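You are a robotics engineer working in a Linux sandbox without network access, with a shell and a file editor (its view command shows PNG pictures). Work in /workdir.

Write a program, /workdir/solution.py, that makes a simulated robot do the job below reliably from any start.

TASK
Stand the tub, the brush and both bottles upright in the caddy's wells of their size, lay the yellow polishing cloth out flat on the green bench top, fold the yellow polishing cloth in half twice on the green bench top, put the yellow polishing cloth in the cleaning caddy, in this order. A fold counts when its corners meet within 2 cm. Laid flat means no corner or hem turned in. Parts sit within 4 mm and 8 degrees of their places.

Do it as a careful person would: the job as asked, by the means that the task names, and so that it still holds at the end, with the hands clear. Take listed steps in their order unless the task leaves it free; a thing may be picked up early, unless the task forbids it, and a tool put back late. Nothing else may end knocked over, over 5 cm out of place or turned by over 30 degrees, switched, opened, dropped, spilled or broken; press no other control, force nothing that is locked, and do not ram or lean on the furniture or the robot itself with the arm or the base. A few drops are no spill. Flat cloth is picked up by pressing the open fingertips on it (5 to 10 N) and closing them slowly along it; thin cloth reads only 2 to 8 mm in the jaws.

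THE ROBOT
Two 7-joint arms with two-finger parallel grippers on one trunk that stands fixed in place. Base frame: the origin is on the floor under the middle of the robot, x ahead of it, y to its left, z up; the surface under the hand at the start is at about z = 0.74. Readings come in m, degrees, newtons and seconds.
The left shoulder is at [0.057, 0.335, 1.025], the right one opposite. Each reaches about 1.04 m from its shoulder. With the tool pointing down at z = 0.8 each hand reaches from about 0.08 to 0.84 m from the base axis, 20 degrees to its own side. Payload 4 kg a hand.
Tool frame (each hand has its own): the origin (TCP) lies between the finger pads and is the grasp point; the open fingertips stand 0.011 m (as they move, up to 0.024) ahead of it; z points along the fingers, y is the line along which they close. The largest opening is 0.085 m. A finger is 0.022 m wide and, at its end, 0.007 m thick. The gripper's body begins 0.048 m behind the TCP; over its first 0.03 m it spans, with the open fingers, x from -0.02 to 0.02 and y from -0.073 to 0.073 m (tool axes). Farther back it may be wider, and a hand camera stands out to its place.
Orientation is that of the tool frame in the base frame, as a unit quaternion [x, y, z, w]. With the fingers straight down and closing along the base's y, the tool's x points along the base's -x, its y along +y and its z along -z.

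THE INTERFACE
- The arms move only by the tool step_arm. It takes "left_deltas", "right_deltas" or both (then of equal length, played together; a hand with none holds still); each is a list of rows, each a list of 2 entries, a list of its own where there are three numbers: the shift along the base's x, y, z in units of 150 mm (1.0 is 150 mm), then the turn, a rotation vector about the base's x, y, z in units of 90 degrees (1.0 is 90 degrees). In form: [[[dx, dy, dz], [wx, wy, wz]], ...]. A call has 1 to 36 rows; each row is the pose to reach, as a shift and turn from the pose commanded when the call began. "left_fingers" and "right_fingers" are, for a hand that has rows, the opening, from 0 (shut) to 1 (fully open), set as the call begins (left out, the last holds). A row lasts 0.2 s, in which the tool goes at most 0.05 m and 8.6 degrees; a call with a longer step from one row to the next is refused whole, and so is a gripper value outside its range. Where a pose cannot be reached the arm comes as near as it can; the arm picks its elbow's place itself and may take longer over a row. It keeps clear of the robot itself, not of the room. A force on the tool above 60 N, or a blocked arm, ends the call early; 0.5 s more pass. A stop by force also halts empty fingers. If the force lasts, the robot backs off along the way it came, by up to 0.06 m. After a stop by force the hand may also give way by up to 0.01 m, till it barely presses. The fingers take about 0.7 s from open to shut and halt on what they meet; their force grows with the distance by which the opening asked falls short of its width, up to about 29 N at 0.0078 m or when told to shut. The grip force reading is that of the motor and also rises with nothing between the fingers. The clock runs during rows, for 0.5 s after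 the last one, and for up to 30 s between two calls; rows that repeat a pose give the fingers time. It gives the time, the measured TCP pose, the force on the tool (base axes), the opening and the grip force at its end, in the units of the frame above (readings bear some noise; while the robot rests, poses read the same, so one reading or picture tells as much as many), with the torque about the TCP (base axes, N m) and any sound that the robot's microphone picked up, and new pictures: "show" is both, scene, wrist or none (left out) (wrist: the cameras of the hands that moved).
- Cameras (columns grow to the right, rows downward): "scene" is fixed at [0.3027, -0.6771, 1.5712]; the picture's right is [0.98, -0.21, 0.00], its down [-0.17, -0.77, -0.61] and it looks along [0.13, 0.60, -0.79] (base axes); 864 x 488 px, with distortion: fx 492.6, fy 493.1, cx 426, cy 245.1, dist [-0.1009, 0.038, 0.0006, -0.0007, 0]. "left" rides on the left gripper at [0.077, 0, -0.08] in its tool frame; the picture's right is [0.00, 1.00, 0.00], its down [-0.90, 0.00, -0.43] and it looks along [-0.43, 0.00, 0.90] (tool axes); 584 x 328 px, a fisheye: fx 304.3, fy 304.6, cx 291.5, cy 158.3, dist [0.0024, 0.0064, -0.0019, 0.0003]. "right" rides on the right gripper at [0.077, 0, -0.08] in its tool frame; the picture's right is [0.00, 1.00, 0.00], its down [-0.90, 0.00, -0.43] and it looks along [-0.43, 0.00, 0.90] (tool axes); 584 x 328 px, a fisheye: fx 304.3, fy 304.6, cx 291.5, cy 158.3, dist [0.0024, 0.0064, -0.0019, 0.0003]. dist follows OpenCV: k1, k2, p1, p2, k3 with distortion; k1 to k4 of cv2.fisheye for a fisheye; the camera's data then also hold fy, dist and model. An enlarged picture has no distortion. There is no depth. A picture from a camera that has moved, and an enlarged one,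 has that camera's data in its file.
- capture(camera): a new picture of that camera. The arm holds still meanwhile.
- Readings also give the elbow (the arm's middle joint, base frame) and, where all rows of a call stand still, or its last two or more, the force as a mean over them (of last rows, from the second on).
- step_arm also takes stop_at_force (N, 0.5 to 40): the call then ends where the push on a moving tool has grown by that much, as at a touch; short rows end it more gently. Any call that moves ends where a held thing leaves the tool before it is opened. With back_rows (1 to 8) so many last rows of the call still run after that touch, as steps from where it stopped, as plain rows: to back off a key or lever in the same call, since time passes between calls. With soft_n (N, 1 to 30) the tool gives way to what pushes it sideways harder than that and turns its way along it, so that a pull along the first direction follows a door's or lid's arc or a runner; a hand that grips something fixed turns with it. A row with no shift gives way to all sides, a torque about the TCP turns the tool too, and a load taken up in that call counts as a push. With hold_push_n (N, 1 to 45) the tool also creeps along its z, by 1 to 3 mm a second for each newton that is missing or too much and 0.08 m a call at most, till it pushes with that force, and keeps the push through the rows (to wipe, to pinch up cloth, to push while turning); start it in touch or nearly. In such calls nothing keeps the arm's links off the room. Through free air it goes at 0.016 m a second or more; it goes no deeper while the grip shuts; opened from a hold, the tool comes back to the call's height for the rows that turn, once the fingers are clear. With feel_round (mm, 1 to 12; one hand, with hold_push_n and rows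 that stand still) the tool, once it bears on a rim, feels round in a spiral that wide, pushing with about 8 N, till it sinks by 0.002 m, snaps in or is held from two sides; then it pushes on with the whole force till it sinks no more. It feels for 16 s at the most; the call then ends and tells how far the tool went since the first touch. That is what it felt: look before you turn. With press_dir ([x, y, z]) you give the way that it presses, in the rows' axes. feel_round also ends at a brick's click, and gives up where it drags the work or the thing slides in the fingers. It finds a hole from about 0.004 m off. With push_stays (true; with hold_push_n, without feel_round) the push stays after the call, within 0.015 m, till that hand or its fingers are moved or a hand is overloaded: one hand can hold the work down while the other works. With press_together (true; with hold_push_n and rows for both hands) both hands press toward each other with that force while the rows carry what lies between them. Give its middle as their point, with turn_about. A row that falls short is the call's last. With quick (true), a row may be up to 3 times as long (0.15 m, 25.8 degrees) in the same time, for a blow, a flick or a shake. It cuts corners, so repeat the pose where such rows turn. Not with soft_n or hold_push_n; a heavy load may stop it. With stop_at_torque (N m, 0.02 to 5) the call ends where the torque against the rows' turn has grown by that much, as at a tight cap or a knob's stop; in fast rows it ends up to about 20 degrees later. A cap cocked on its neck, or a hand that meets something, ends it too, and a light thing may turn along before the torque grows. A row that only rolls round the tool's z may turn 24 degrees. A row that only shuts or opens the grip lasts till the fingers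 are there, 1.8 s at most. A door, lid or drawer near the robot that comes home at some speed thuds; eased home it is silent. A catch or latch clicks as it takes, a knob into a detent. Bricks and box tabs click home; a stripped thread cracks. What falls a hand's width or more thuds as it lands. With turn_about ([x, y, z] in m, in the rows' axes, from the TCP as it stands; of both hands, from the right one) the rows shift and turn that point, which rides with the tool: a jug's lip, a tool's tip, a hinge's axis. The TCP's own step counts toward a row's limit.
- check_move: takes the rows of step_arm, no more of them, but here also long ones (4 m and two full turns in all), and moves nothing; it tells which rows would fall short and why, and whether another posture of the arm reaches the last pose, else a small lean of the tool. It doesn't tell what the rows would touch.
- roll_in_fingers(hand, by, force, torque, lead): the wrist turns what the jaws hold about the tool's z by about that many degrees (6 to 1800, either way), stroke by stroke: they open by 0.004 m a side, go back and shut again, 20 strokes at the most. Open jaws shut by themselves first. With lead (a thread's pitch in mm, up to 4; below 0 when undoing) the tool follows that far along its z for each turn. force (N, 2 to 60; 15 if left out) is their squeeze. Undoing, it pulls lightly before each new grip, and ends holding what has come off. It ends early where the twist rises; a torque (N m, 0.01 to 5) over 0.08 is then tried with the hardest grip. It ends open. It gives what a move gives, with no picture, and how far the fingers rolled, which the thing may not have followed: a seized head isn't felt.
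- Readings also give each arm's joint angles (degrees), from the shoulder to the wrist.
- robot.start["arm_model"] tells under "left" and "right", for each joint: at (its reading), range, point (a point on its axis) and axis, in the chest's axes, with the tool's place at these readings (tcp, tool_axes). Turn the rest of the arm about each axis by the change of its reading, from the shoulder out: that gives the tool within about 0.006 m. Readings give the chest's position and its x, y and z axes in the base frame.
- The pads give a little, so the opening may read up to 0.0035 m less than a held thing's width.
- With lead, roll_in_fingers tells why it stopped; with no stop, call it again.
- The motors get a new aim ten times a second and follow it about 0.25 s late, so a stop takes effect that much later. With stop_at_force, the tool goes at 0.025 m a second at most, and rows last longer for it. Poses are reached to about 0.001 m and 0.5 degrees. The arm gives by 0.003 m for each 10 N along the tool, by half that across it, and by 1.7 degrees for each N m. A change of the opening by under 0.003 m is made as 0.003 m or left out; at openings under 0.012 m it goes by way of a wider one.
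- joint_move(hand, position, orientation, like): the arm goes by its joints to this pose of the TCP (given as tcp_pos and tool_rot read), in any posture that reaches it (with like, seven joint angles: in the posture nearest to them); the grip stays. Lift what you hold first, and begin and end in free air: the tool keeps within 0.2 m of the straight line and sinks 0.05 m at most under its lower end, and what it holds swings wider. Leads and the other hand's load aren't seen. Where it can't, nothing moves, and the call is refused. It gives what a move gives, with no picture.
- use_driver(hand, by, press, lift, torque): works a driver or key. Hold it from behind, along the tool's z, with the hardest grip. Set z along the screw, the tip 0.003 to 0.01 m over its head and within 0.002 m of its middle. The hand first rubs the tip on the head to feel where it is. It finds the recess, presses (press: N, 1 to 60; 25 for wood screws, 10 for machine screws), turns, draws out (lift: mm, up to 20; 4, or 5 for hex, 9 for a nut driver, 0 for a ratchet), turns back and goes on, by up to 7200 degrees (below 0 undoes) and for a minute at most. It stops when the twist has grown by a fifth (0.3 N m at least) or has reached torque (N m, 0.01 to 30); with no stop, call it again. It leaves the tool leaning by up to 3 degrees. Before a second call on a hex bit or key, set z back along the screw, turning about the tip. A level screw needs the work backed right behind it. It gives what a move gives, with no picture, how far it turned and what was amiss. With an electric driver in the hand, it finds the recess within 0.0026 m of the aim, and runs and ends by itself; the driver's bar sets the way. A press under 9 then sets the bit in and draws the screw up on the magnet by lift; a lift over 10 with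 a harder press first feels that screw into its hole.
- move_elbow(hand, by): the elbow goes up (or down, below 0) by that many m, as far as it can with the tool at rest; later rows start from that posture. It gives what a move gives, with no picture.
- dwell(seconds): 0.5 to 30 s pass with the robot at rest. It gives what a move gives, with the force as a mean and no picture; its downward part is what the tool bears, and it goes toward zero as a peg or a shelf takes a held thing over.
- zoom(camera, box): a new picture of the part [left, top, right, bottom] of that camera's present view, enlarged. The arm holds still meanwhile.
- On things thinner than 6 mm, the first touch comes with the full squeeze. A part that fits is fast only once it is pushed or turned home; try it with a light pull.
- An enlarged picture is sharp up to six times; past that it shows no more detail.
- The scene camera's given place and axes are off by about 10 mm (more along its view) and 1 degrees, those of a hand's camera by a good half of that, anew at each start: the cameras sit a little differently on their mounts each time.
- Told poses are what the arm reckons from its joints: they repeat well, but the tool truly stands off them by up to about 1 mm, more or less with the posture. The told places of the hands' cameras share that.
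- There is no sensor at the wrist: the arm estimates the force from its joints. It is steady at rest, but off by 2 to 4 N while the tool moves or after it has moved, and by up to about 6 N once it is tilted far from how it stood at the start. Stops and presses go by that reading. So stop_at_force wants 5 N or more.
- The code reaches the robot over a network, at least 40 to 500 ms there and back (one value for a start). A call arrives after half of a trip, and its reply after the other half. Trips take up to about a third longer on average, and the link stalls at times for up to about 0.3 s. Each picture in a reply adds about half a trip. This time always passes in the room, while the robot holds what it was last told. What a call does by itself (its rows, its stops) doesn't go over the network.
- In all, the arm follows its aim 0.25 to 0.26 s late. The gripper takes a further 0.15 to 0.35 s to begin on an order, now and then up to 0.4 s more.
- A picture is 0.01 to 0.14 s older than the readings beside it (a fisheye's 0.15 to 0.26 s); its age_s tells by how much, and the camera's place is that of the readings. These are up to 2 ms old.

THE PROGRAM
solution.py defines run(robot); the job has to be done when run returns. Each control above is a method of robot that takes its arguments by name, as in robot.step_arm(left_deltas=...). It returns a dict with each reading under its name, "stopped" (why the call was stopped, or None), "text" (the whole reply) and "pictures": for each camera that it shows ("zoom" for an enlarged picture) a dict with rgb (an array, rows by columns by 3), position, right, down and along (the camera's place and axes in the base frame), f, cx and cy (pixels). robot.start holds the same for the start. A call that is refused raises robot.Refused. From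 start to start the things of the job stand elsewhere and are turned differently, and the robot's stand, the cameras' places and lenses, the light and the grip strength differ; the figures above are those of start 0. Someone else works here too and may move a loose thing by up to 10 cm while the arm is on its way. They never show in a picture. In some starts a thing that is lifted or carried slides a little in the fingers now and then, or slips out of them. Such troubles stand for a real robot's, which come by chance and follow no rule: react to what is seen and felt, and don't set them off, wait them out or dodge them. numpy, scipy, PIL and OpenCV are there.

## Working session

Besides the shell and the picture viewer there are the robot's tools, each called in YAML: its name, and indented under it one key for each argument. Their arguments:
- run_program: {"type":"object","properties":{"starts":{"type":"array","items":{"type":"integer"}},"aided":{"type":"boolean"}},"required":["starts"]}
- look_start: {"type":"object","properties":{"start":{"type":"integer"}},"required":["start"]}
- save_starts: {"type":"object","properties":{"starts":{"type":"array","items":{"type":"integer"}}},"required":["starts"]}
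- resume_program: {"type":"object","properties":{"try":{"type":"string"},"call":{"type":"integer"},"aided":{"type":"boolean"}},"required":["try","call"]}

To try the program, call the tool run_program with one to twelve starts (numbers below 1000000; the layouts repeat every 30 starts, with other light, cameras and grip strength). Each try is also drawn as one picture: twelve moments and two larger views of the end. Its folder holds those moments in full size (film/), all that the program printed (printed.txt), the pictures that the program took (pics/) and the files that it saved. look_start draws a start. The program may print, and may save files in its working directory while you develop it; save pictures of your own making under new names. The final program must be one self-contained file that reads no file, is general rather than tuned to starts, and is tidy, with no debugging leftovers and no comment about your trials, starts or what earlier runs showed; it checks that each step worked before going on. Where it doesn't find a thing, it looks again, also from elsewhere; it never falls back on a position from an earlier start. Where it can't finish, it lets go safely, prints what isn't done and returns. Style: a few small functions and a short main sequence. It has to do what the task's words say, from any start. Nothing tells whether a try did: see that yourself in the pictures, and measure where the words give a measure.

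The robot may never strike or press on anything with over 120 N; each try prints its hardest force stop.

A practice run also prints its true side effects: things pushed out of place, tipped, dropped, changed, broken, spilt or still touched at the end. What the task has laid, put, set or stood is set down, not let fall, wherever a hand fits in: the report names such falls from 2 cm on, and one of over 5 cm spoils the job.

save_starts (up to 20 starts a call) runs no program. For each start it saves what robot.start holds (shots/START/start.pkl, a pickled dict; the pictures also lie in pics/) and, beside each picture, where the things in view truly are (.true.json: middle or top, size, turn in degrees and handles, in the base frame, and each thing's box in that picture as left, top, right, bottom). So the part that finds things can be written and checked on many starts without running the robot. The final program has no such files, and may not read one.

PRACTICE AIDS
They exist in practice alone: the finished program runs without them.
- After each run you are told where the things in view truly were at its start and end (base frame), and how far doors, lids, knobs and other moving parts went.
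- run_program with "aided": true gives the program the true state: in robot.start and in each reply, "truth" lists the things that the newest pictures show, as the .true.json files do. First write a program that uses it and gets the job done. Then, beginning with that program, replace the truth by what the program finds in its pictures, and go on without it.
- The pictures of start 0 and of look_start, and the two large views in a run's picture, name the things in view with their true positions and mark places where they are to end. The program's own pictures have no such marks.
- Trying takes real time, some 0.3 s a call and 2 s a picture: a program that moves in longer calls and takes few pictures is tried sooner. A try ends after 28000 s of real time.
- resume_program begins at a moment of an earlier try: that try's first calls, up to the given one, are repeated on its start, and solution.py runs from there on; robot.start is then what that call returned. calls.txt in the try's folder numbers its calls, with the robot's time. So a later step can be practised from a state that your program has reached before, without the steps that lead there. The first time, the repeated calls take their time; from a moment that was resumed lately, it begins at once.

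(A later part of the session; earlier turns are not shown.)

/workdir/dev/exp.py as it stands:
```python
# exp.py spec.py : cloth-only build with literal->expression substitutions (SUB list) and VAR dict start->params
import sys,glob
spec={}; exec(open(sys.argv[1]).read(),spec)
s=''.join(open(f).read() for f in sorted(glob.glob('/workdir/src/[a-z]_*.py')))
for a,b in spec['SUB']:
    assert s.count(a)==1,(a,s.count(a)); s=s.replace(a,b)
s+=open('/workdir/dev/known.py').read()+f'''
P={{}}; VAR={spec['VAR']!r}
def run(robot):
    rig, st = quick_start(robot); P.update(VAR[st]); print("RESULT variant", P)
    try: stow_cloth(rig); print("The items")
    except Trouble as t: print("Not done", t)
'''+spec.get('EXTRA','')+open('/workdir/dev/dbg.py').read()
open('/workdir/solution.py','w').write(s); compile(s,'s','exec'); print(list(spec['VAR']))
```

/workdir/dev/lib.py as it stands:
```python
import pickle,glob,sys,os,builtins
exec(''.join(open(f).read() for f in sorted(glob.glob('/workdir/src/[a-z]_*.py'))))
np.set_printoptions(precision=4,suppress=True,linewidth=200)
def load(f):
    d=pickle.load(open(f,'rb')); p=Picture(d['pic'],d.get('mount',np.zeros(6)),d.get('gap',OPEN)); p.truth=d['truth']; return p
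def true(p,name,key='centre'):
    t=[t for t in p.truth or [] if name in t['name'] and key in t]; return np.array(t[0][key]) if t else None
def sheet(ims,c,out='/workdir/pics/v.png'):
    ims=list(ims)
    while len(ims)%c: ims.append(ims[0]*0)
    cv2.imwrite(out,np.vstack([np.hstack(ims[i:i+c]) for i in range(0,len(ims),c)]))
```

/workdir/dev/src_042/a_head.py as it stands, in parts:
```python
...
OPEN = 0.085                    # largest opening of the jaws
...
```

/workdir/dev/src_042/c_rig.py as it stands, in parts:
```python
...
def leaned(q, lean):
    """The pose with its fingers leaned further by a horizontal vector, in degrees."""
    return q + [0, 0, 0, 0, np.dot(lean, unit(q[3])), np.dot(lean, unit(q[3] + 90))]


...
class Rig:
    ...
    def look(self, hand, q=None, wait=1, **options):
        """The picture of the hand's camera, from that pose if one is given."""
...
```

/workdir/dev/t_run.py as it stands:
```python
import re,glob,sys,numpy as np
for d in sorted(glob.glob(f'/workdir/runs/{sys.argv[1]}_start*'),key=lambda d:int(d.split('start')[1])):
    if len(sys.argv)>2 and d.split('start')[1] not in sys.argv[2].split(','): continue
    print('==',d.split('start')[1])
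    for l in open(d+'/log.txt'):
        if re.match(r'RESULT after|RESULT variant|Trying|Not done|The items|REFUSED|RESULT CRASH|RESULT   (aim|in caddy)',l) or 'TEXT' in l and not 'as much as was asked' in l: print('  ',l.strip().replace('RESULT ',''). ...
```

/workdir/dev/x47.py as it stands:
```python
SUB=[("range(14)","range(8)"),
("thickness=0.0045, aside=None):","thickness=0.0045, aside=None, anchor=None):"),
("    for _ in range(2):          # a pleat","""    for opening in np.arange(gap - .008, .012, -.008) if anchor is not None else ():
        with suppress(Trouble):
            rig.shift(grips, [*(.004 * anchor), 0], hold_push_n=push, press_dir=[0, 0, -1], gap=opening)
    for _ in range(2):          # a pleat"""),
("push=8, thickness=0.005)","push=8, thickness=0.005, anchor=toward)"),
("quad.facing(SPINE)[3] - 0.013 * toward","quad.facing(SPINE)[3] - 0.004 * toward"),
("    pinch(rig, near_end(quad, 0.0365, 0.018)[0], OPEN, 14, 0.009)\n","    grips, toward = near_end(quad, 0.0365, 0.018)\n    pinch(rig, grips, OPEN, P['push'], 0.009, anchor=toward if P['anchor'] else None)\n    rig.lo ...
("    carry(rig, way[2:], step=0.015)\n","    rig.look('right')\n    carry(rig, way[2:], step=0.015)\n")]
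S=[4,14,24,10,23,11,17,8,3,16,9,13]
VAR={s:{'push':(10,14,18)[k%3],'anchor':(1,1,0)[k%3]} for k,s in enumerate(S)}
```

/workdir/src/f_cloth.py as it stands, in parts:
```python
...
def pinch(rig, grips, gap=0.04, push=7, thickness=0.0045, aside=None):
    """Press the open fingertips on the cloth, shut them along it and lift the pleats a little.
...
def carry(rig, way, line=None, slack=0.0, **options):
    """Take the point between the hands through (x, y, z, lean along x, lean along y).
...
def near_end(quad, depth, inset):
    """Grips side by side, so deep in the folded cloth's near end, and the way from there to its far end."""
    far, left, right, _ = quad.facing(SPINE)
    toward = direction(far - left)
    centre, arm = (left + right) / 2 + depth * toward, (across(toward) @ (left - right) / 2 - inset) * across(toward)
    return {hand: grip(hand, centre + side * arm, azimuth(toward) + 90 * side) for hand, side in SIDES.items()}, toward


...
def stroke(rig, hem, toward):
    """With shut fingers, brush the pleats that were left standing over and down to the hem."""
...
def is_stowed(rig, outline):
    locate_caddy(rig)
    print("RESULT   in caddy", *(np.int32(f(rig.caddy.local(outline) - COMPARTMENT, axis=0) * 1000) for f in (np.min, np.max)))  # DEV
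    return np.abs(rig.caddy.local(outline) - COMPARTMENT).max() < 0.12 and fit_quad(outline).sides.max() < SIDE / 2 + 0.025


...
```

```bash
cd /workdir
python3 dev/t_run.py 047 9,23; cat dev/aft.py; ls runs/047_start17/*.pkl runs/047_start4/*.pkl | tr '\n' ' '
```

```text
== 9
   variant {'push': 14, 'anchor': 1}
   after 0 1 [179 221 210  45] [27 27 21 20] T 0.25 top 0.803 edges [125, 94, 188, 138] diag [157, 213] z [0, 0, 0, 0]
   after 1 2 [293 309 315 309] [ 7 23  6 11] T 0.95 top 0.759 edges [314, 293, 289, 283] diag [443, 390] z [0, 0, 0, 0]
   after 2 3 [313 309 311 314] [ 2 24  4  4] T 0.99 top 0.752 edges [314, 289, 281, 311] diag [446, 397] z [0, 1, 1, 0]
   after 2 4 [312 312 314 316] [ 4 22  4  7] T 1.0 top 0.751 edges [310, 292, 284, 313] diag [445, 400] z [0, 0, 0, 0]
   after 2 5 [315 293 313 322] [ 3 24  9  6] T 0.97 top 0.762 edges [311, 290, 268, 315] diag [446, 389] z [0, 9, 0, 0]
   after 1 6 [305 272 317 266] [7 2 9 9] T 0.85 top 0.767 edges [248, 280, 266, 308] diag [405, 376] z [0, 1, 6, 19]
   after 2 7 [314 298 311 318] [23  8 19  2] T 0.96 top 0.763 edges [303, 290, 277, 293] diag [439, 380] z [0, 11, 5, 22]
   after 2 8 [311 313 315 310] [22  3 16  5] T 1.0 top 0.763 edges [295, 289, 287, 301] diag [440, 387] z [1, 9, 5, 22]
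   Not done the cloth's steps kept failing
== 23
   variant {'push': 14, 'anchor': 1}
   after 0 1 [165 220 219  51] [21 31 21 18] T 0.25 top 0.803 edges [125, 94, 188, 138] diag [157, 213] z [0, 0, 0, 0]
   after 1 2 [280 281 317 303] [17  6 10 13] T 0.89 top 0.764 edges [304, 315, 296, 277] diag [434, 407] z [0, 0, 13, 0]
   after 2 3 [313 312 313 312] [2 7 6 5] T 0.99 top 0.752 edges [307, 313, 307, 314] diag [444, 433] z [0, 0, 6, 6]
   after 3 6 [157 315 155 319] [1 2 3 6] T 0.52 top 0.753 edges [5, 315, 6, 318] diag [321, 311] z [0, 2, 0, 0]
     aim [[2, 1]]
   after 4 9 [158 157 156 159] [1 2 2 3] T 0.27 top 0.757 edges [6, 10, 6, 15] diag [14, 11] z [1, 11, 13, 0]
   after 5 15 [182 145 157 149] [12  5  5  7] T 0.25 top 0.772 edges [5, 9, 16, 24] diag [23, 13] z [30, 30, 19, 25]
     in caddy [-40 -69] [108 113]
   TEXT ['left hand out of reach, approached as far as the arm can: row 19 (row 19: joint 6 at its end (1 is at the shoulder); short by 0.029 m and 0.0 degrees)']
   Trying again: a pose was out of reach
   after 0 19 [ 89 182 107 218] [14 34 15 18] T 0.18 top 0.807 edges [47, 87, 74, 195] diag [161, 125] z [0, 0, 0, 4]
   after 1 21 [236 133 227 146] [17 27 39 13] T 0.31 top 0.782 edges [100, 241, 93, 109] diag [184, 192] z [0, 0, 3, 0]
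   Not done the cloth's steps kept failing
# aft.py run start:idx,... [half] -> rectified views (x up) at 'RESULT after' looks
exec(open('/workdir/dev/lib.py').read()); import re
ims=[]; half=float(sys.argv[3]) if len(sys.argv)>3 else .2; W=int(sys.argv[4]) if len(sys.argv)>4 else 400
for spec in sys.argv[2].split(','):
    s,idx=spec.split(':'); d=f'/workdir/runs/{sys.argv[1]}_start{s}'; A=re.findall(r'RESULT after (\d) (\d+)',open(d+'/log.txt').read())
    for i in (range(len(A)) if idx=='*' else map(int,idx.split('+'))):
        p=load(glob.glob(f'{d}/{int(A[i][1]):03d}_*.pkl')[0]); o=trace_cloth(p,.743)[0]; c=(o.min(0)+o.max(0))/2; st=2*half/W
        g=grid(c,half,st)[::-1,::-1][:W,:W]; im=np.uint8(np.clip(p.sample(p.rgb,g,.743),0,255))[:,:,::-1].copy(); px=lambda xy:(int((c[1]+half-xy[1])/st),int((c[0]+half-xy[0])/st))
        C=true(p,'cloth','own_corners')
        if C is not None:
            for k,q in enumerate(C): cv2.circle(im,px(q),2,(0,0,255),-1); cv2.putText(im,str(k),px(q),0,.5,(255,0,0),1)
        cv2.putText(im,f'{s}:{i} after {A[i][0]}',(4,14),0,.5,(0,0,255),1); ims.append(im)
sheet(ims,int(sys.argv[5]) if len(sys.argv)>5 else 4)
runs/047_start17/001_search.pkl runs/047_start17/002_search.pkl runs/047_start17/003_search.pkl runs/047_start17/004_search.pkl runs/047_start17/005_search.pkl runs/047_start17/006_search.pkl runs/047_start17/007_far_corner.pkl runs/047_start17/008_search.pkl runs/047_start17/009_search.pkl runs/047_start17/010_search.pkl runs/047_start17/011_stow.pkl runs/047_start17/012_stow.pkl runs/047_start17/013_stow.pkl runs/047_start17/014_search.pkl runs/047_start17/015_search.pkl runs/047_start17/016_search.pkl runs/047_start4/001_search.pkl runs/047_start4/002_search.pkl runs/047_start4/003_search.pkl runs/047_start4/004_search.pkl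 runs/047_start4/005_search.pkl runs/047_start4/006_search.pkl runs/047_start4/007_search.pkl runs/047_start4/008_search.pkl runs/047_start4/009_search.pkl runs/047_start4/010_search.pkl runs/047_start4/011_search.pkl runs/047_start4/012_far_corner.pkl runs/047_start4/013_search.pkl runs/047_start4/014_search.pkl runs/047_start4/015_search.pkl runs/047_start4/016_stow.pkl runs/047_start4/017_stow.pkl runs/047_start4/018_stow.pkl runs/047_start4/019_search.pkl runs/047_start4/020_search.pkl runs/047_start4/021_search.pkl 
```

```bash
cd /workdir && cat > dev/pleat.py <<'E'
# pleat.py run starts name : crops round the fingertips from the pictures of that function
exec(open('/workdir/dev/lib.py').read()); ims=[]
for s in sys.argv[2].split(','):
    fs=sorted(glob.glob(f'/workdir/runs/{sys.argv[1]}_start{s}/*_{sys.argv[3]}.pkl'))
    for f in [fs[int(i)] for i in sys.argv[4].split(',')]:
        im=pickle.load(open(f,'rb'))['pic']['rgb']
        if im.shape[0]==328 and im.shape[1]==584 and 'z' not in sys.argv: im=im[130:290,212:372]
        im=cv2.resize(im[:,:,::-1],(320,320*im.shape[0]//im.shape[1]),interpolation=cv2.INTER_CUBIC); cv2.putText(im,s,(4,16),0,.6,(0,0,255),2); ims.append(im)
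sheet(ims,4)
E
python3 dev/pleat.py 047 4,8,3,24,17,23,13,10 stow 0,1
```

```text
(no output)
```

View /workdir/pics/v.png

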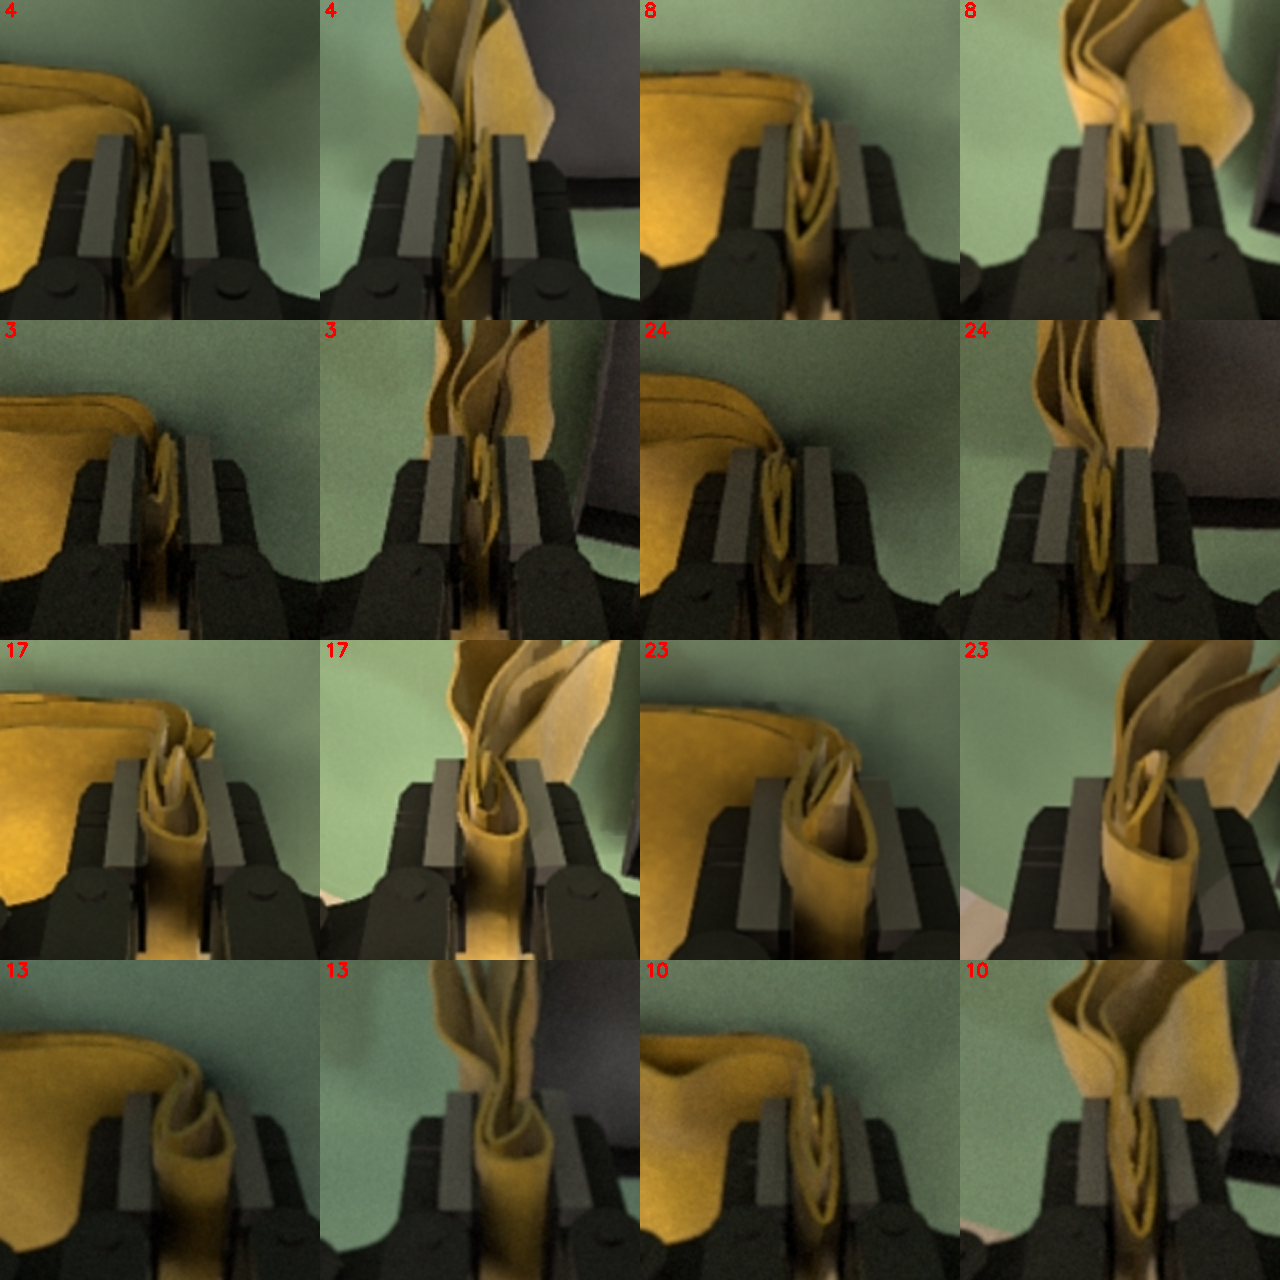

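```bash
cd /workdir && cat > dev/x48.py <<'E'
SUB=[("range(14)","range(7)"),
("leaned(q, 1.5 * toward)","leaned(q, 4 * toward)"),("push=8, thickness=0.005)","push=12, thickness=0.005)\n    rig.look('right')"),
("    stroke(rig, end + 0.044","    rig.look('right')\n    stroke(rig, end + 0.044"),
("    pinch(rig, near_end(quad, 0.0365, 0.018)[0], OPEN, 14, 0.009)\n","    pinch(rig, near_end(quad, P['depth'], 0.018)[0], P['gap'], 14, 0.009); d = P['d']\n    rig.look('right')\n"),
("(0.122, 0.112, 8), (0.09, 0.098, 8)","(0.122, 0.112 - d, 8), (0.09, 0.098 - d, 8)"),
("(0.054, 0.06, 0), (0.03, 0.026, -8), (0.022, 0.014, -8)","(0.054 + d, 0.06, 0), (0.03 + d, 0.026, -8), (0.022 + d, 0.014, -8)"),
("    carry(rig, way[2:], step=0.015)\n","    rig.look('right')\n    carry(rig, way[2:], step=0.015)\n"),
("        if last == 5 and is_stowed(rig, outline):","        if last == 5:")]
S=[4,14,24,10,23,11,17,8,3,16,9,13]
VAR={s:dict(zip(('gap','depth','d'),((.07,.0295,-.012),(.085,.042,.006),(.085,.049,.01))[k%3])) for k,s in enumerate(S)}
E
python3 dev/exp.py dev/x48.py; python3 dev/aft.py 047 9:1+2+3+4,11:4 .2 400 3; grep -B3 -A3 "out of reach" runs/047_start9/log.txt | cut -c1-260 | head -30
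```

```text
[4, 14, 24, 10, 23, 11, 17, 8, 3, 16, 9, 13]
```

View /workdir/pics/v.png

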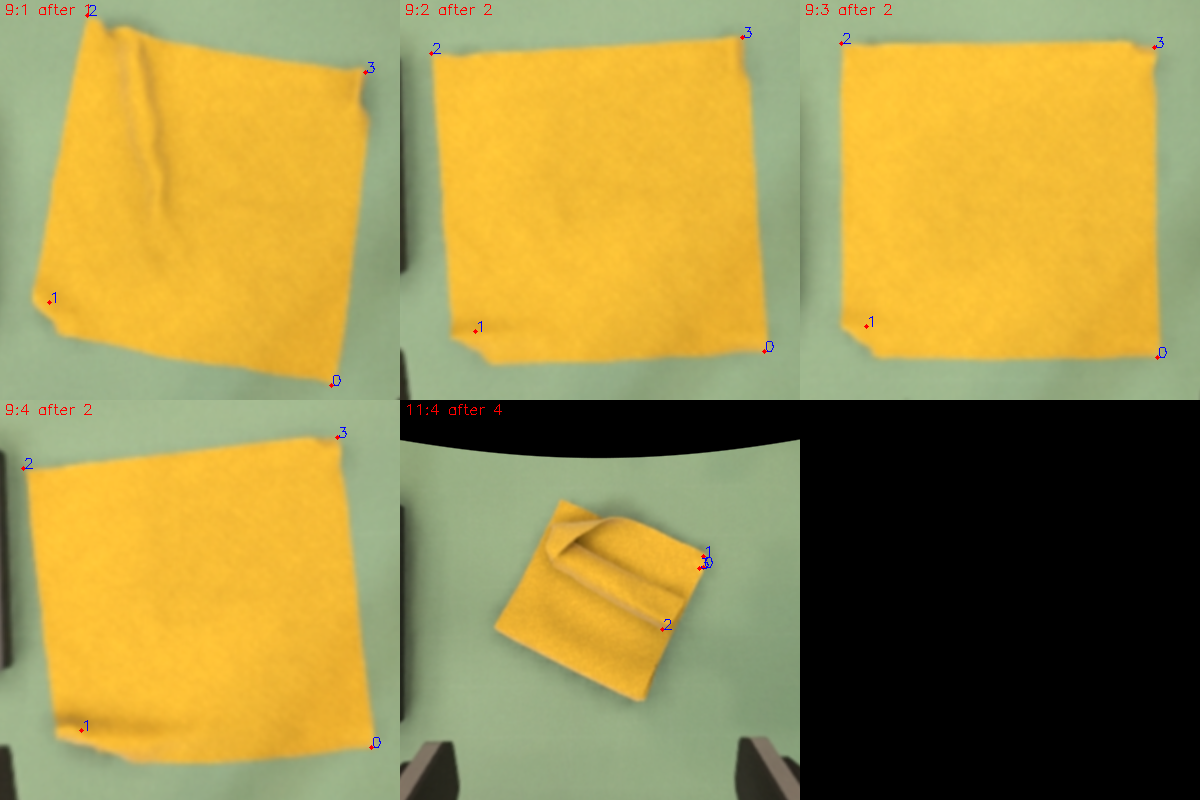

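run_program:
  starts: [4,14,24,10,23,11,17,8,3,16,9,13]
  aided: true

```text
start 4: the program ran to its end; ended at 274 s after 110 calls; force stops 0; side effects: none; picture: runs/048_start4/film.png
truly, at the start (base frame, m): cleaning caddy middle [0.44, 0.063, 0.754], turned -92.0 degrees; green swab tub middle [0.258, 0.167, 0.78], turned -92.0 degrees; blue screen spray middle [0.252, 0.037, 0.792], turned -92.0 degrees; red keyboard brush middle [0.255, 0.099, 0.78], turned -92.0 degrees; orange dropper bottle middle [0.25, -0.021, 0.779], turned -92.0 degrees; yellow polishing cloth middle [0.395, -0.337, 0.759], its own corners [[0.462, -0.36, 0.741], [0.472, -0.266, 0.741], [0.305, -0.354, 0.741], [0.391, -0.463, 0.741]], 25% lying open; green bench top top [0.53, -0.355, 0.74], turned -90.0 degrees; cleaning caddy top [0.441, 0.097, 0.744], turned -92.0 degrees; bottle tray middle [0.254, 0.079, 0.744], turned -92.0 degrees
truly, at the end (base frame, m): cleaning caddy middle [0.44, 0.063, 0.754], turned -92.0 degrees; green swab tub middle [0.258, 0.167, 0.78], turned -92.0 degrees; blue screen spray middle [0.252, 0.037, 0.792], turned -92.0 degrees; red keyboard brush middle [0.255, 0.099, 0.78], turned -92.0 degrees; orange dropper bottle middle [0.25, -0.021, 0.779], turned -92.0 degrees; yellow polishing cloth middle [0.477, 0.106, 0.75], its own corners [[0.537, 0.016, 0.756], [0.546, 0.046, 0.771], [0.536, 0.039, 0.769], [0.539, 0.02, 0.754]], 25% lying open; green bench top top [0.53, -0.355, 0.74], turned -90.0 degrees; cleaning caddy top [0.441, 0.097, 0.744], turned -92.0 degrees; bottle tray middle [0.254, 0.079, 0.744], turned -92.0 degrees

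start 14: the program ran to its end; ended at 305 s after 110 calls; force stops 0; side effects: none; picture: runs/048_start14/film.png
truly, at the start (base frame, m): cleaning caddy middle [0.444, 0.074, 0.754], turned -91.0 degrees; green swab tub middle [0.265, 0.16, 0.78], turned -96.0 degrees; blue screen spray middle [0.251, 0.03, 0.792], turned -96.0 degrees; red keyboard brush middle [0.257, 0.092, 0.78], turned -96.0 degrees; orange dropper bottle middle [0.244, -0.027, 0.779], turned -96.0 degrees; yellow polishing cloth middle [0.395, -0.337, 0.759], its own corners [[0.462, -0.36, 0.741], [0.472, -0.266, 0.741], [0.305, -0.354, 0.741], [0.391, -0.463, 0.741]], 25% lying open; green bench top top [0.53, -0.355, 0.74], turned -90.0 degrees; cleaning caddy top [0.445, 0.108, 0.744], turned -91.0 degrees; bottle tray middle [0.255, 0.072, 0.744], turned -96.0 degrees
truly, at the end (base frame, m): cleaning caddy middle [0.444, 0.074, 0.754], turned -91.0 degrees; green swab tub middle [0.265, 0.16, 0.78], turned -96.0 degrees; blue screen spray middle [0.251, 0.03, 0.792], turned -96.0 degrees; red keyboard brush middle [0.257, 0.092, 0.78], turned -96.0 degrees; orange dropper bottle middle [0.244, -0.027, 0.779], turned -96.0 degrees; yellow polishing cloth middle [0.484, 0.111, 0.753], its own corners [[0.547, 0.025, 0.754], [0.548, 0.039, 0.77], [0.537, 0.041, 0.756], [0.547, 0.037, 0.756]], 23% lying open; green bench top top [0.53, -0.355, 0.74], turned -90.0 degrees; cleaning caddy top [0.445, 0.108, 0.744], turned -91.0 degrees; bottle tray middle [0.255, 0.072, 0.744], turned -96.0 degrees

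start 24: the program ran to its end; ended at 257 s after 104 calls; force stops 0; side effects: none; picture: runs/048_start24/film.png
truly, at the start (base frame, m): cleaning caddy middle [0.54, 0.059, 0.754], turned -89.0 degrees; green swab tub middle [0.352, 0.177, 0.78], turned -89.0 degrees; blue screen spray middle [0.354, 0.047, 0.792], turned -89.0 degrees; red keyboard brush middle [0.353, 0.109, 0.78], turned -89.0 degrees; orange dropper bottle middle [0.355, -0.011, 0.779], turned -89.0 degrees; yellow polishing cloth middle [0.495, -0.337, 0.759], its own corners [[0.562, -0.36, 0.741], [0.572, -0.266, 0.741], [0.405, -0.354, 0.741], [0.491, -0.463, 0.741]], 25% lying open; green bench top top [0.63, -0.355, 0.74], turned -90.0 degrees; cleaning caddy top [0.54, 0.093, 0.744], turned -89.0 degrees; bottle tray middle [0.353, 0.089, 0.744], turned -89.0 degrees
truly, at the end (base frame, m): cleaning caddy middle [0.54, 0.059, 0.754], turned -89.0 degrees; green swab tub middle [0.352, 0.177, 0.78], turned -89.0 degrees; blue screen spray middle [0.354, 0.047, 0.792], turned -89.0 degrees; red keyboard brush middle [0.353, 0.109, 0.78], turned -89.0 degrees; orange dropper bottle middle [0.355, -0.011, 0.779], turned -89.0 degrees; yellow polishing cloth middle [0.576, 0.1, 0.754], its own corners [[0.63, 0.017, 0.746], [0.642, 0.029, 0.764], [0.629, 0.026, 0.756], [0.642, 0.027, 0.756]], 21% lying open; green bench top top [0.63, -0.355, 0.74], turned -90.0 degrees; cleaning caddy top [0.54, 0.093, 0.744], turned -89.0 degrees; bottle tray middle [0.353, 0.089, 0.744], turned -89.0 degrees

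start 10: the program ran to its end; ended at 261 s after 104 calls; force stops 0; side effects: none; picture: runs/048_start10/film.png
truly, at the start (base frame, m): cleaning caddy middle [0.437, 0.266, 0.754], turned -90.0 degrees; green swab tub middle [0.263, 0.325, 0.78], turned -89.0 degrees; blue screen spray middle [0.265, 0.195, 0.792], turned -89.0 degrees; red keyboard brush middle [0.264, 0.257, 0.78], turned -89.0 degrees; orange dropper bottle middle [0.266, 0.137, 0.779], turned -89.0 degrees; yellow polishing cloth middle [0.395, -0.187, 0.759], its own corners [[0.462, -0.21, 0.741], [0.472, -0.116, 0.741], [0.305, -0.204, 0.741], [0.391, -0.313, 0.741]], 25% lying open; green bench top top [0.53, -0.205, 0.74], turned -90.0 degrees; cleaning caddy top [0.437, 0.3, 0.744], turned -90.0 degrees; bottle tray middle [0.264, 0.237, 0.744], turned -89.0 degrees
truly, at the end (base frame, m): cleaning caddy middle [0.437, 0.266, 0.754], turned -90.0 degrees; green swab tub middle [0.263, 0.325, 0.78], turned -89.0 degrees; blue screen spray middle [0.265, 0.195, 0.792], turned -89.0 degrees; red keyboard brush middle [0.264, 0.257, 0.78], turned -89.0 degrees; orange dropper bottle middle [0.266, 0.137, 0.779], turned -89.0 degrees; yellow polishing cloth middle [0.475, 0.312, 0.751], its own corners [[0.54, 0.235, 0.764], [0.537, 0.248, 0.777], [0.537, 0.238, 0.767], [0.54, 0.246, 0.761]], 24% lying open; green bench top top [0.53, -0.205, 0.74], turned -90.0 degrees; cleaning caddy top [0.437, 0.3, 0.744], turned -90.0 degrees; bottle tray middle [0.264, 0.237, 0.744], turned -89.0 degrees

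start 23: the program ran to its end; ended at 256 s after 101 calls; force stops 0; side effects: none; picture: runs/048_start23/film.png
truly, at the start (base frame, m): cleaning caddy middle [0.505, 0.27, 0.754], turned -90.0 degrees; green swab tub middle [0.331, 0.367, 0.78], turned -91.0 degrees; blue screen spray middle [0.329, 0.237, 0.792], turned -91.0 degrees; red keyboard brush middle [0.33, 0.299, 0.78], turned -91.0 degrees; orange dropper bottle middle [0.327, 0.179, 0.779], turned -91.0 degrees; yellow polishing cloth middle [0.445, -0.137, 0.759], its own corners [[0.512, -0.16, 0.741], [0.522, -0.066, 0.741], [0.355, -0.154, 0.741], [0.441, -0.263, 0.741]], 25% lying open; green bench top top [0.58, -0.155, 0.74], turned -90.0 degrees; cleaning caddy top [0.505, 0.304, 0.744], turned -90.0 degrees; bottle tray middle [0.33, 0.279, 0.744], turned -91.0 degrees
truly, at the end (base frame, m): cleaning caddy middle [0.505, 0.27, 0.754], turned -90.0 degrees; green swab tub middle [0.331, 0.367, 0.78], turned -91.0 degrees; blue screen spray middle [0.329, 0.237, 0.792], turned -91.0 degrees; red keyboard brush middle [0.33, 0.299, 0.78], turned -91.0 degrees; orange dropper bottle middle [0.327, 0.179, 0.779], turned -91.0 degrees; yellow polishing cloth middle [0.54, 0.313, 0.751], its own corners [[0.607, 0.251, 0.773], [0.604, 0.249, 0.775], [0.605, 0.237, 0.763], [0.608, 0.253, 0.768]], 25% lying open; green bench top top [0.58, -0.155, 0.74], turned -90.0 degrees; cleaning caddy top [0.505, 0.304, 0.744], turned -90.0 degrees; bottle tray middle [0.33, 0.279, 0.744], turned -91.0 degrees

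start 11: the program ran to its end; ended at 253 s after 101 calls; force stops 0; side effects: none; picture: runs/048_start11/film.png
truly, at the start (base frame, m): cleaning caddy middle [0.555, 0.22, 0.754], turned -90.0 degrees; green swab tub middle [0.363, 0.331, 0.78], turned -90.0 degrees; blue screen spray middle [0.362, 0.201, 0.792], turned -90.0 degrees; red keyboard brush middle [0.363, 0.263, 0.78], turned -90.0 degrees; orange dropper bottle middle [0.362, 0.143, 0.779], turned -90.0 degrees; yellow polishing cloth middle [0.495, -0.187, 0.759], its own corners [[0.562, -0.21, 0.741], [0.572, -0.116, 0.741], [0.405, -0.204, 0.741], [0.491, -0.313, 0.741]], 25% lying open; green bench top top [0.63, -0.205, 0.74], turned -90.0 degrees; cleaning caddy top [0.555, 0.254, 0.744], turned -90.0 degrees; bottle tray middle [0.362, 0.243, 0.744], turned -90.0 degrees
truly, at the end (base frame, m): cleaning caddy middle [0.555, 0.22, 0.754], turned -90.0 degrees; green swab tub middle [0.363, 0.331, 0.78], turned -90.0 degrees; blue screen spray middle [0.362, 0.201, 0.792], turned -90.0 degrees; red keyboard brush middle [0.363, 0.263, 0.78], turned -90.0 degrees; orange dropper bottle middle [0.362, 0.143, 0.779], turned -90.0 degrees; yellow polishing cloth middle [0.601, 0.266, 0.756], its own corners [[0.656, 0.186, 0.756], [0.657, 0.191, 0.764], [0.651, 0.19, 0.76], [0.658, 0.193, 0.76]], 18% lying open; green bench top top [0.63, -0.205, 0.74], turned -90.0 degrees; cleaning caddy top [0.555, 0.254, 0.744], turned -90.0 degrees; bottle tray middle [0.362, 0.243, 0.744], turned -90.0 degrees

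start 17: the program ran to its end; ended at 289 s after 101 calls; force stops 0; side effects: none; picture: runs/048_start17/film.png
truly, at the start (base frame, m): cleaning caddy middle [0.543, 0.221, 0.754], turned -87.0 degrees; green swab tub middle [0.362, 0.31, 0.78], turned -94.0 degrees; blue screen spray middle [0.353, 0.18, 0.792], turned -94.0 degrees; red keyboard brush middle [0.357, 0.242, 0.78], turned -94.0 degrees; orange dropper bottle middle [0.349, 0.122, 0.779], turned -94.0 degrees; yellow polishing cloth middle [0.495, -0.187, 0.759], its own corners [[0.562, -0.21, 0.741], [0.572, -0.116, 0.741], [0.405, -0.204, 0.741], [0.491, -0.313, 0.741]], 25% lying open; green bench top top [0.63, -0.205, 0.74], turned -90.0 degrees; cleaning caddy top [0.542, 0.255, 0.744], turned -87.0 degrees; bottle tray middle [0.356, 0.222, 0.744], turned -94.0 degrees
truly, at the end (base frame, m): cleaning caddy middle [0.543, 0.221, 0.754], turned -87.0 degrees; green swab tub middle [0.362, 0.31, 0.78], turned -94.0 degrees; blue screen spray middle [0.353, 0.18, 0.792], turned -94.0 degrees; red keyboard brush middle [0.357, 0.242, 0.78], turned -94.0 degrees; orange dropper bottle middle [0.349, 0.122, 0.779], turned -94.0 degrees; yellow polishing cloth middle [0.574, 0.261, 0.75], its own corners [[0.647, 0.186, 0.754], [0.644, 0.19, 0.763], [0.643, 0.188, 0.764], [0.648, 0.188, 0.753]], 24% lying open; green bench top top [0.63, -0.205, 0.74], turned -90.0 degrees; cleaning caddy top [0.542, 0.255, 0.744], turned -87.0 degrees; bottle tray middle [0.356, 0.222, 0.744], turned -94.0 degrees

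start 8: the program ran to its end; ended at 276 s after 104 calls; force stops 0; side effects: none; picture: runs/048_start8/film.png
truly, at the start (base frame, m): cleaning caddy middle [0.6, 0.162, 0.754], turned -90.0 degrees; green swab tub middle [0.403, 0.246, 0.78], turned -90.0 degrees; blue screen spray middle [0.404, 0.116, 0.792], turned -90.0 degrees; red keyboard brush middle [0.404, 0.178, 0.78], turned -90.0 degrees; orange dropper bottle middle [0.405, 0.058, 0.779], turned -90.0 degrees; yellow polishing cloth middle [0.545, -0.237, 0.759], its own corners [[0.612, -0.26, 0.741], [0.622, -0.166, 0.741], [0.455, -0.254, 0.741], [0.541, -0.363, 0.741]], 25% lying open; green bench top top [0.68, -0.255, 0.74], turned -90.0 degrees; cleaning caddy top [0.6, 0.196, 0.744], turned -90.0 degrees; bottle tray middle [0.404, 0.158, 0.744], turned -90.0 degrees
truly, at the end (base frame, m): cleaning caddy middle [0.6, 0.162, 0.754], turned -90.0 degrees; green swab tub middle [0.403, 0.246, 0.78], turned -90.0 degrees; blue screen spray middle [0.404, 0.116, 0.792], turned -90.0 degrees; red keyboard brush middle [0.404, 0.178, 0.78], turned -90.0 degrees; orange dropper bottle middle [0.405, 0.058, 0.779], turned -90.0 degrees; yellow polishing cloth middle [0.639, 0.21, 0.755], its own corners [[0.703, 0.134, 0.757], [0.703, 0.134, 0.765], [0.699, 0.13, 0.764], [0.701, 0.138, 0.753]], 20% lying open; green bench top top [0.68, -0.255, 0.74], turned -90.0 degrees; cleaning caddy top [0.6, 0.196, 0.744], turned -90.0 degrees; bottle tray middle [0.404, 0.158, 0.744], turned -90.0 degrees

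start 3: the program ran to its end; ended at 251 s after 101 calls; force stops 0; side effects: none; picture: runs/048_start3/film.png
truly, at the start (base frame, m): cleaning caddy middle [0.553, 0.17, 0.754], turned -91.0 degrees; green swab tub middle [0.357, 0.254, 0.78], turned -90.0 degrees; blue screen spray middle [0.357, 0.124, 0.792], turned -90.0 degrees; red keyboard brush middle [0.357, 0.186, 0.78], turned -90.0 degrees; orange dropper bottle middle [0.358, 0.066, 0.779], turned -90.0 degrees; yellow polishing cloth middle [0.495, -0.237, 0.759], its own corners [[0.562, -0.26, 0.741], [0.572, -0.166, 0.741], [0.405, -0.254, 0.741], [0.491, -0.363, 0.741]], 25% lying open; green bench top top [0.63, -0.255, 0.74], turned -90.0 degrees; cleaning caddy top [0.554, 0.204, 0.744], turned -91.0 degrees; bottle tray middle [0.357, 0.166, 0.744], turned -90.0 degrees
truly, at the end (base frame, m): cleaning caddy middle [0.553, 0.17, 0.754], turned -91.0 degrees; green swab tub middle [0.357, 0.254, 0.78], turned -90.0 degrees; blue screen spray middle [0.357, 0.124, 0.792], turned -90.0 degrees; red keyboard brush middle [0.357, 0.186, 0.78], turned -90.0 degrees; orange dropper bottle middle [0.358, 0.066, 0.779], turned -90.0 degrees; yellow polishing cloth middle [0.597, 0.212, 0.756], its own corners [[0.656, 0.136, 0.764], [0.654, 0.136, 0.766], [0.648, 0.131, 0.757], [0.625, 0.153, 0.745]], 19% lying open; green bench top top [0.63, -0.255, 0.74], turned -90.0 degrees; cleaning caddy top [0.554, 0.204, 0.744], turned -91.0 degrees; bottle tray middle [0.357, 0.166, 0.744], turned -90.0 degrees

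start 16: the program ran to its end; ended at 254 s after 104 calls; force stops 0; side effects: none; picture: runs/048_start16/film.png
truly, at the start (base frame, m): cleaning caddy middle [0.449, 0.189, 0.754], turned -92.0 degrees; green swab tub middle [0.268, 0.269, 0.78], turned -97.0 degrees; blue screen spray middle [0.253, 0.14, 0.792], turned -97.0 degrees; red keyboard brush middle [0.26, 0.202, 0.78], turned -97.0 degrees; orange dropper bottle middle [0.247, 0.082, 0.779], turned -97.0 degrees; yellow polishing cloth middle [0.395, -0.237, 0.759], its own corners [[0.462, -0.26, 0.741], [0.472, -0.166, 0.741], [0.305, -0.254, 0.741], [0.391, -0.363, 0.741]], 25% lying open; green bench top top [0.53, -0.255, 0.74], turned -90.0 degrees; cleaning caddy top [0.45, 0.223, 0.744], turned -92.0 degrees; bottle tray middle [0.258, 0.182, 0.744], turned -97.0 degrees
truly, at the end (base frame, m): cleaning caddy middle [0.449, 0.189, 0.754], turned -92.0 degrees; green swab tub middle [0.268, 0.269, 0.78], turned -97.0 degrees; blue screen spray middle [0.253, 0.14, 0.792], turned -97.0 degrees; red keyboard brush middle [0.26, 0.202, 0.78], turned -97.0 degrees; orange dropper bottle middle [0.247, 0.082, 0.779], turned -97.0 degrees; yellow polishing cloth middle [0.479, 0.232, 0.75], its own corners [[0.551, 0.153, 0.758], [0.551, 0.155, 0.761], [0.55, 0.157, 0.763], [0.547, 0.161, 0.748]], 25% lying open; green bench top top [0.53, -0.255, 0.74], turned -90.0 degrees; cleaning caddy top [0.45, 0.223, 0.744], turned -92.0 degrees; bottle tray middle [0.258, 0.182, 0.744], turned -97.0 degrees

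start 9: the program ran to its end; ended at 261 s after 101 calls; force stops 0; side effects: none; picture: runs/048_start9/film.png
truly, at the start (base frame, m): cleaning caddy middle [0.502, 0.157, 0.754], turned -88.0 degrees; green swab tub middle [0.311, 0.287, 0.78], turned -88.0 degrees; blue screen spray middle [0.315, 0.157, 0.792], turned -88.0 degrees; red keyboard brush middle [0.313, 0.219, 0.78], turned -88.0 degrees; orange dropper bottle middle [0.317, 0.099, 0.779], turned -88.0 degrees; yellow polishing cloth middle [0.445, -0.237, 0.759], its own corners [[0.512, -0.26, 0.741], [0.522, -0.166, 0.741], [0.355, -0.254, 0.741], [0.441, -0.363, 0.741]], 25% lying open; green bench top top [0.58, -0.255, 0.74], turned -90.0 degrees; cleaning caddy top [0.501, 0.191, 0.744], turned -88.0 degrees; bottle tray middle [0.314, 0.199, 0.744], turned -88.0 degrees
truly, at the end (base frame, m): cleaning caddy middle [0.502, 0.157, 0.754], turned -88.0 degrees; green swab tub middle [0.311, 0.287, 0.78], turned -88.0 degrees; blue screen spray middle [0.315, 0.157, 0.792], turned -88.0 degrees; red keyboard brush middle [0.313, 0.219, 0.78], turned -88.0 degrees; orange dropper bottle middle [0.317, 0.099, 0.779], turned -88.0 degrees; yellow polishing cloth middle [0.546, 0.201, 0.753], its own corners [[0.605, 0.122, 0.77], [0.603, 0.125, 0.777], [0.6, 0.125, 0.765], [0.606, 0.127, 0.764]], 21% lying open; green bench top top [0.58, -0.255, 0.74], turned -90.0 degrees; cleaning caddy top [0.501, 0.191, 0.744], turned -88.0 degrees; bottle tray middle [0.314, 0.199, 0.744], turned -88.0 degrees

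start 13: the program ran to its end; ended at 257 s after 101 calls; force stops 0; side effects: none; picture: runs/048_start13/film.png
truly, at the start (base frame, m): cleaning caddy middle [0.495, 0.158, 0.754], turned -91.0 degrees; green swab tub middle [0.308, 0.288, 0.78], turned -90.0 degrees; blue screen spray middle [0.309, 0.158, 0.792], turned -90.0 degrees; red keyboard brush middle [0.308, 0.22, 0.78], turned -90.0 degrees; orange dropper bottle middle [0.309, 0.1, 0.779], turned -90.0 degrees; yellow polishing cloth middle [0.445, -0.237, 0.759], its own corners [[0.512, -0.26, 0.741], [0.522, -0.166, 0.741], [0.355, -0.254, 0.741], [0.441, -0.363, 0.741]], 25% lying open; green bench top top [0.58, -0.255, 0.74], turned -90.0 degrees; cleaning caddy top [0.496, 0.192, 0.744], turned -91.0 degrees; bottle tray middle [0.308, 0.2, 0.744], turned -90.0 degrees
truly, at the end (base frame, m): cleaning caddy middle [0.495, 0.158, 0.754], turned -91.0 degrees; green swab tub middle [0.308, 0.288, 0.78], turned -90.0 degrees; blue screen spray middle [0.309, 0.158, 0.792], turned -90.0 degrees; red keyboard brush middle [0.308, 0.22, 0.78], turned -90.0 degrees; orange dropper bottle middle [0.309, 0.1, 0.779], turned -90.0 degrees; yellow polishing cloth middle [0.535, 0.196, 0.755], its own corners [[0.597, 0.121, 0.759], [0.595, 0.121, 0.763], [0.585, 0.116, 0.756], [0.597, 0.124, 0.757]], 20% lying open; green bench top top [0.58, -0.255, 0.74], turned -90.0 degrees; cleaning caddy top [0.496, 0.192, 0.744], turned -91.0 degrees; bottle tray middle [0.308, 0.2, 0.744], turned -90.0 degrees
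```

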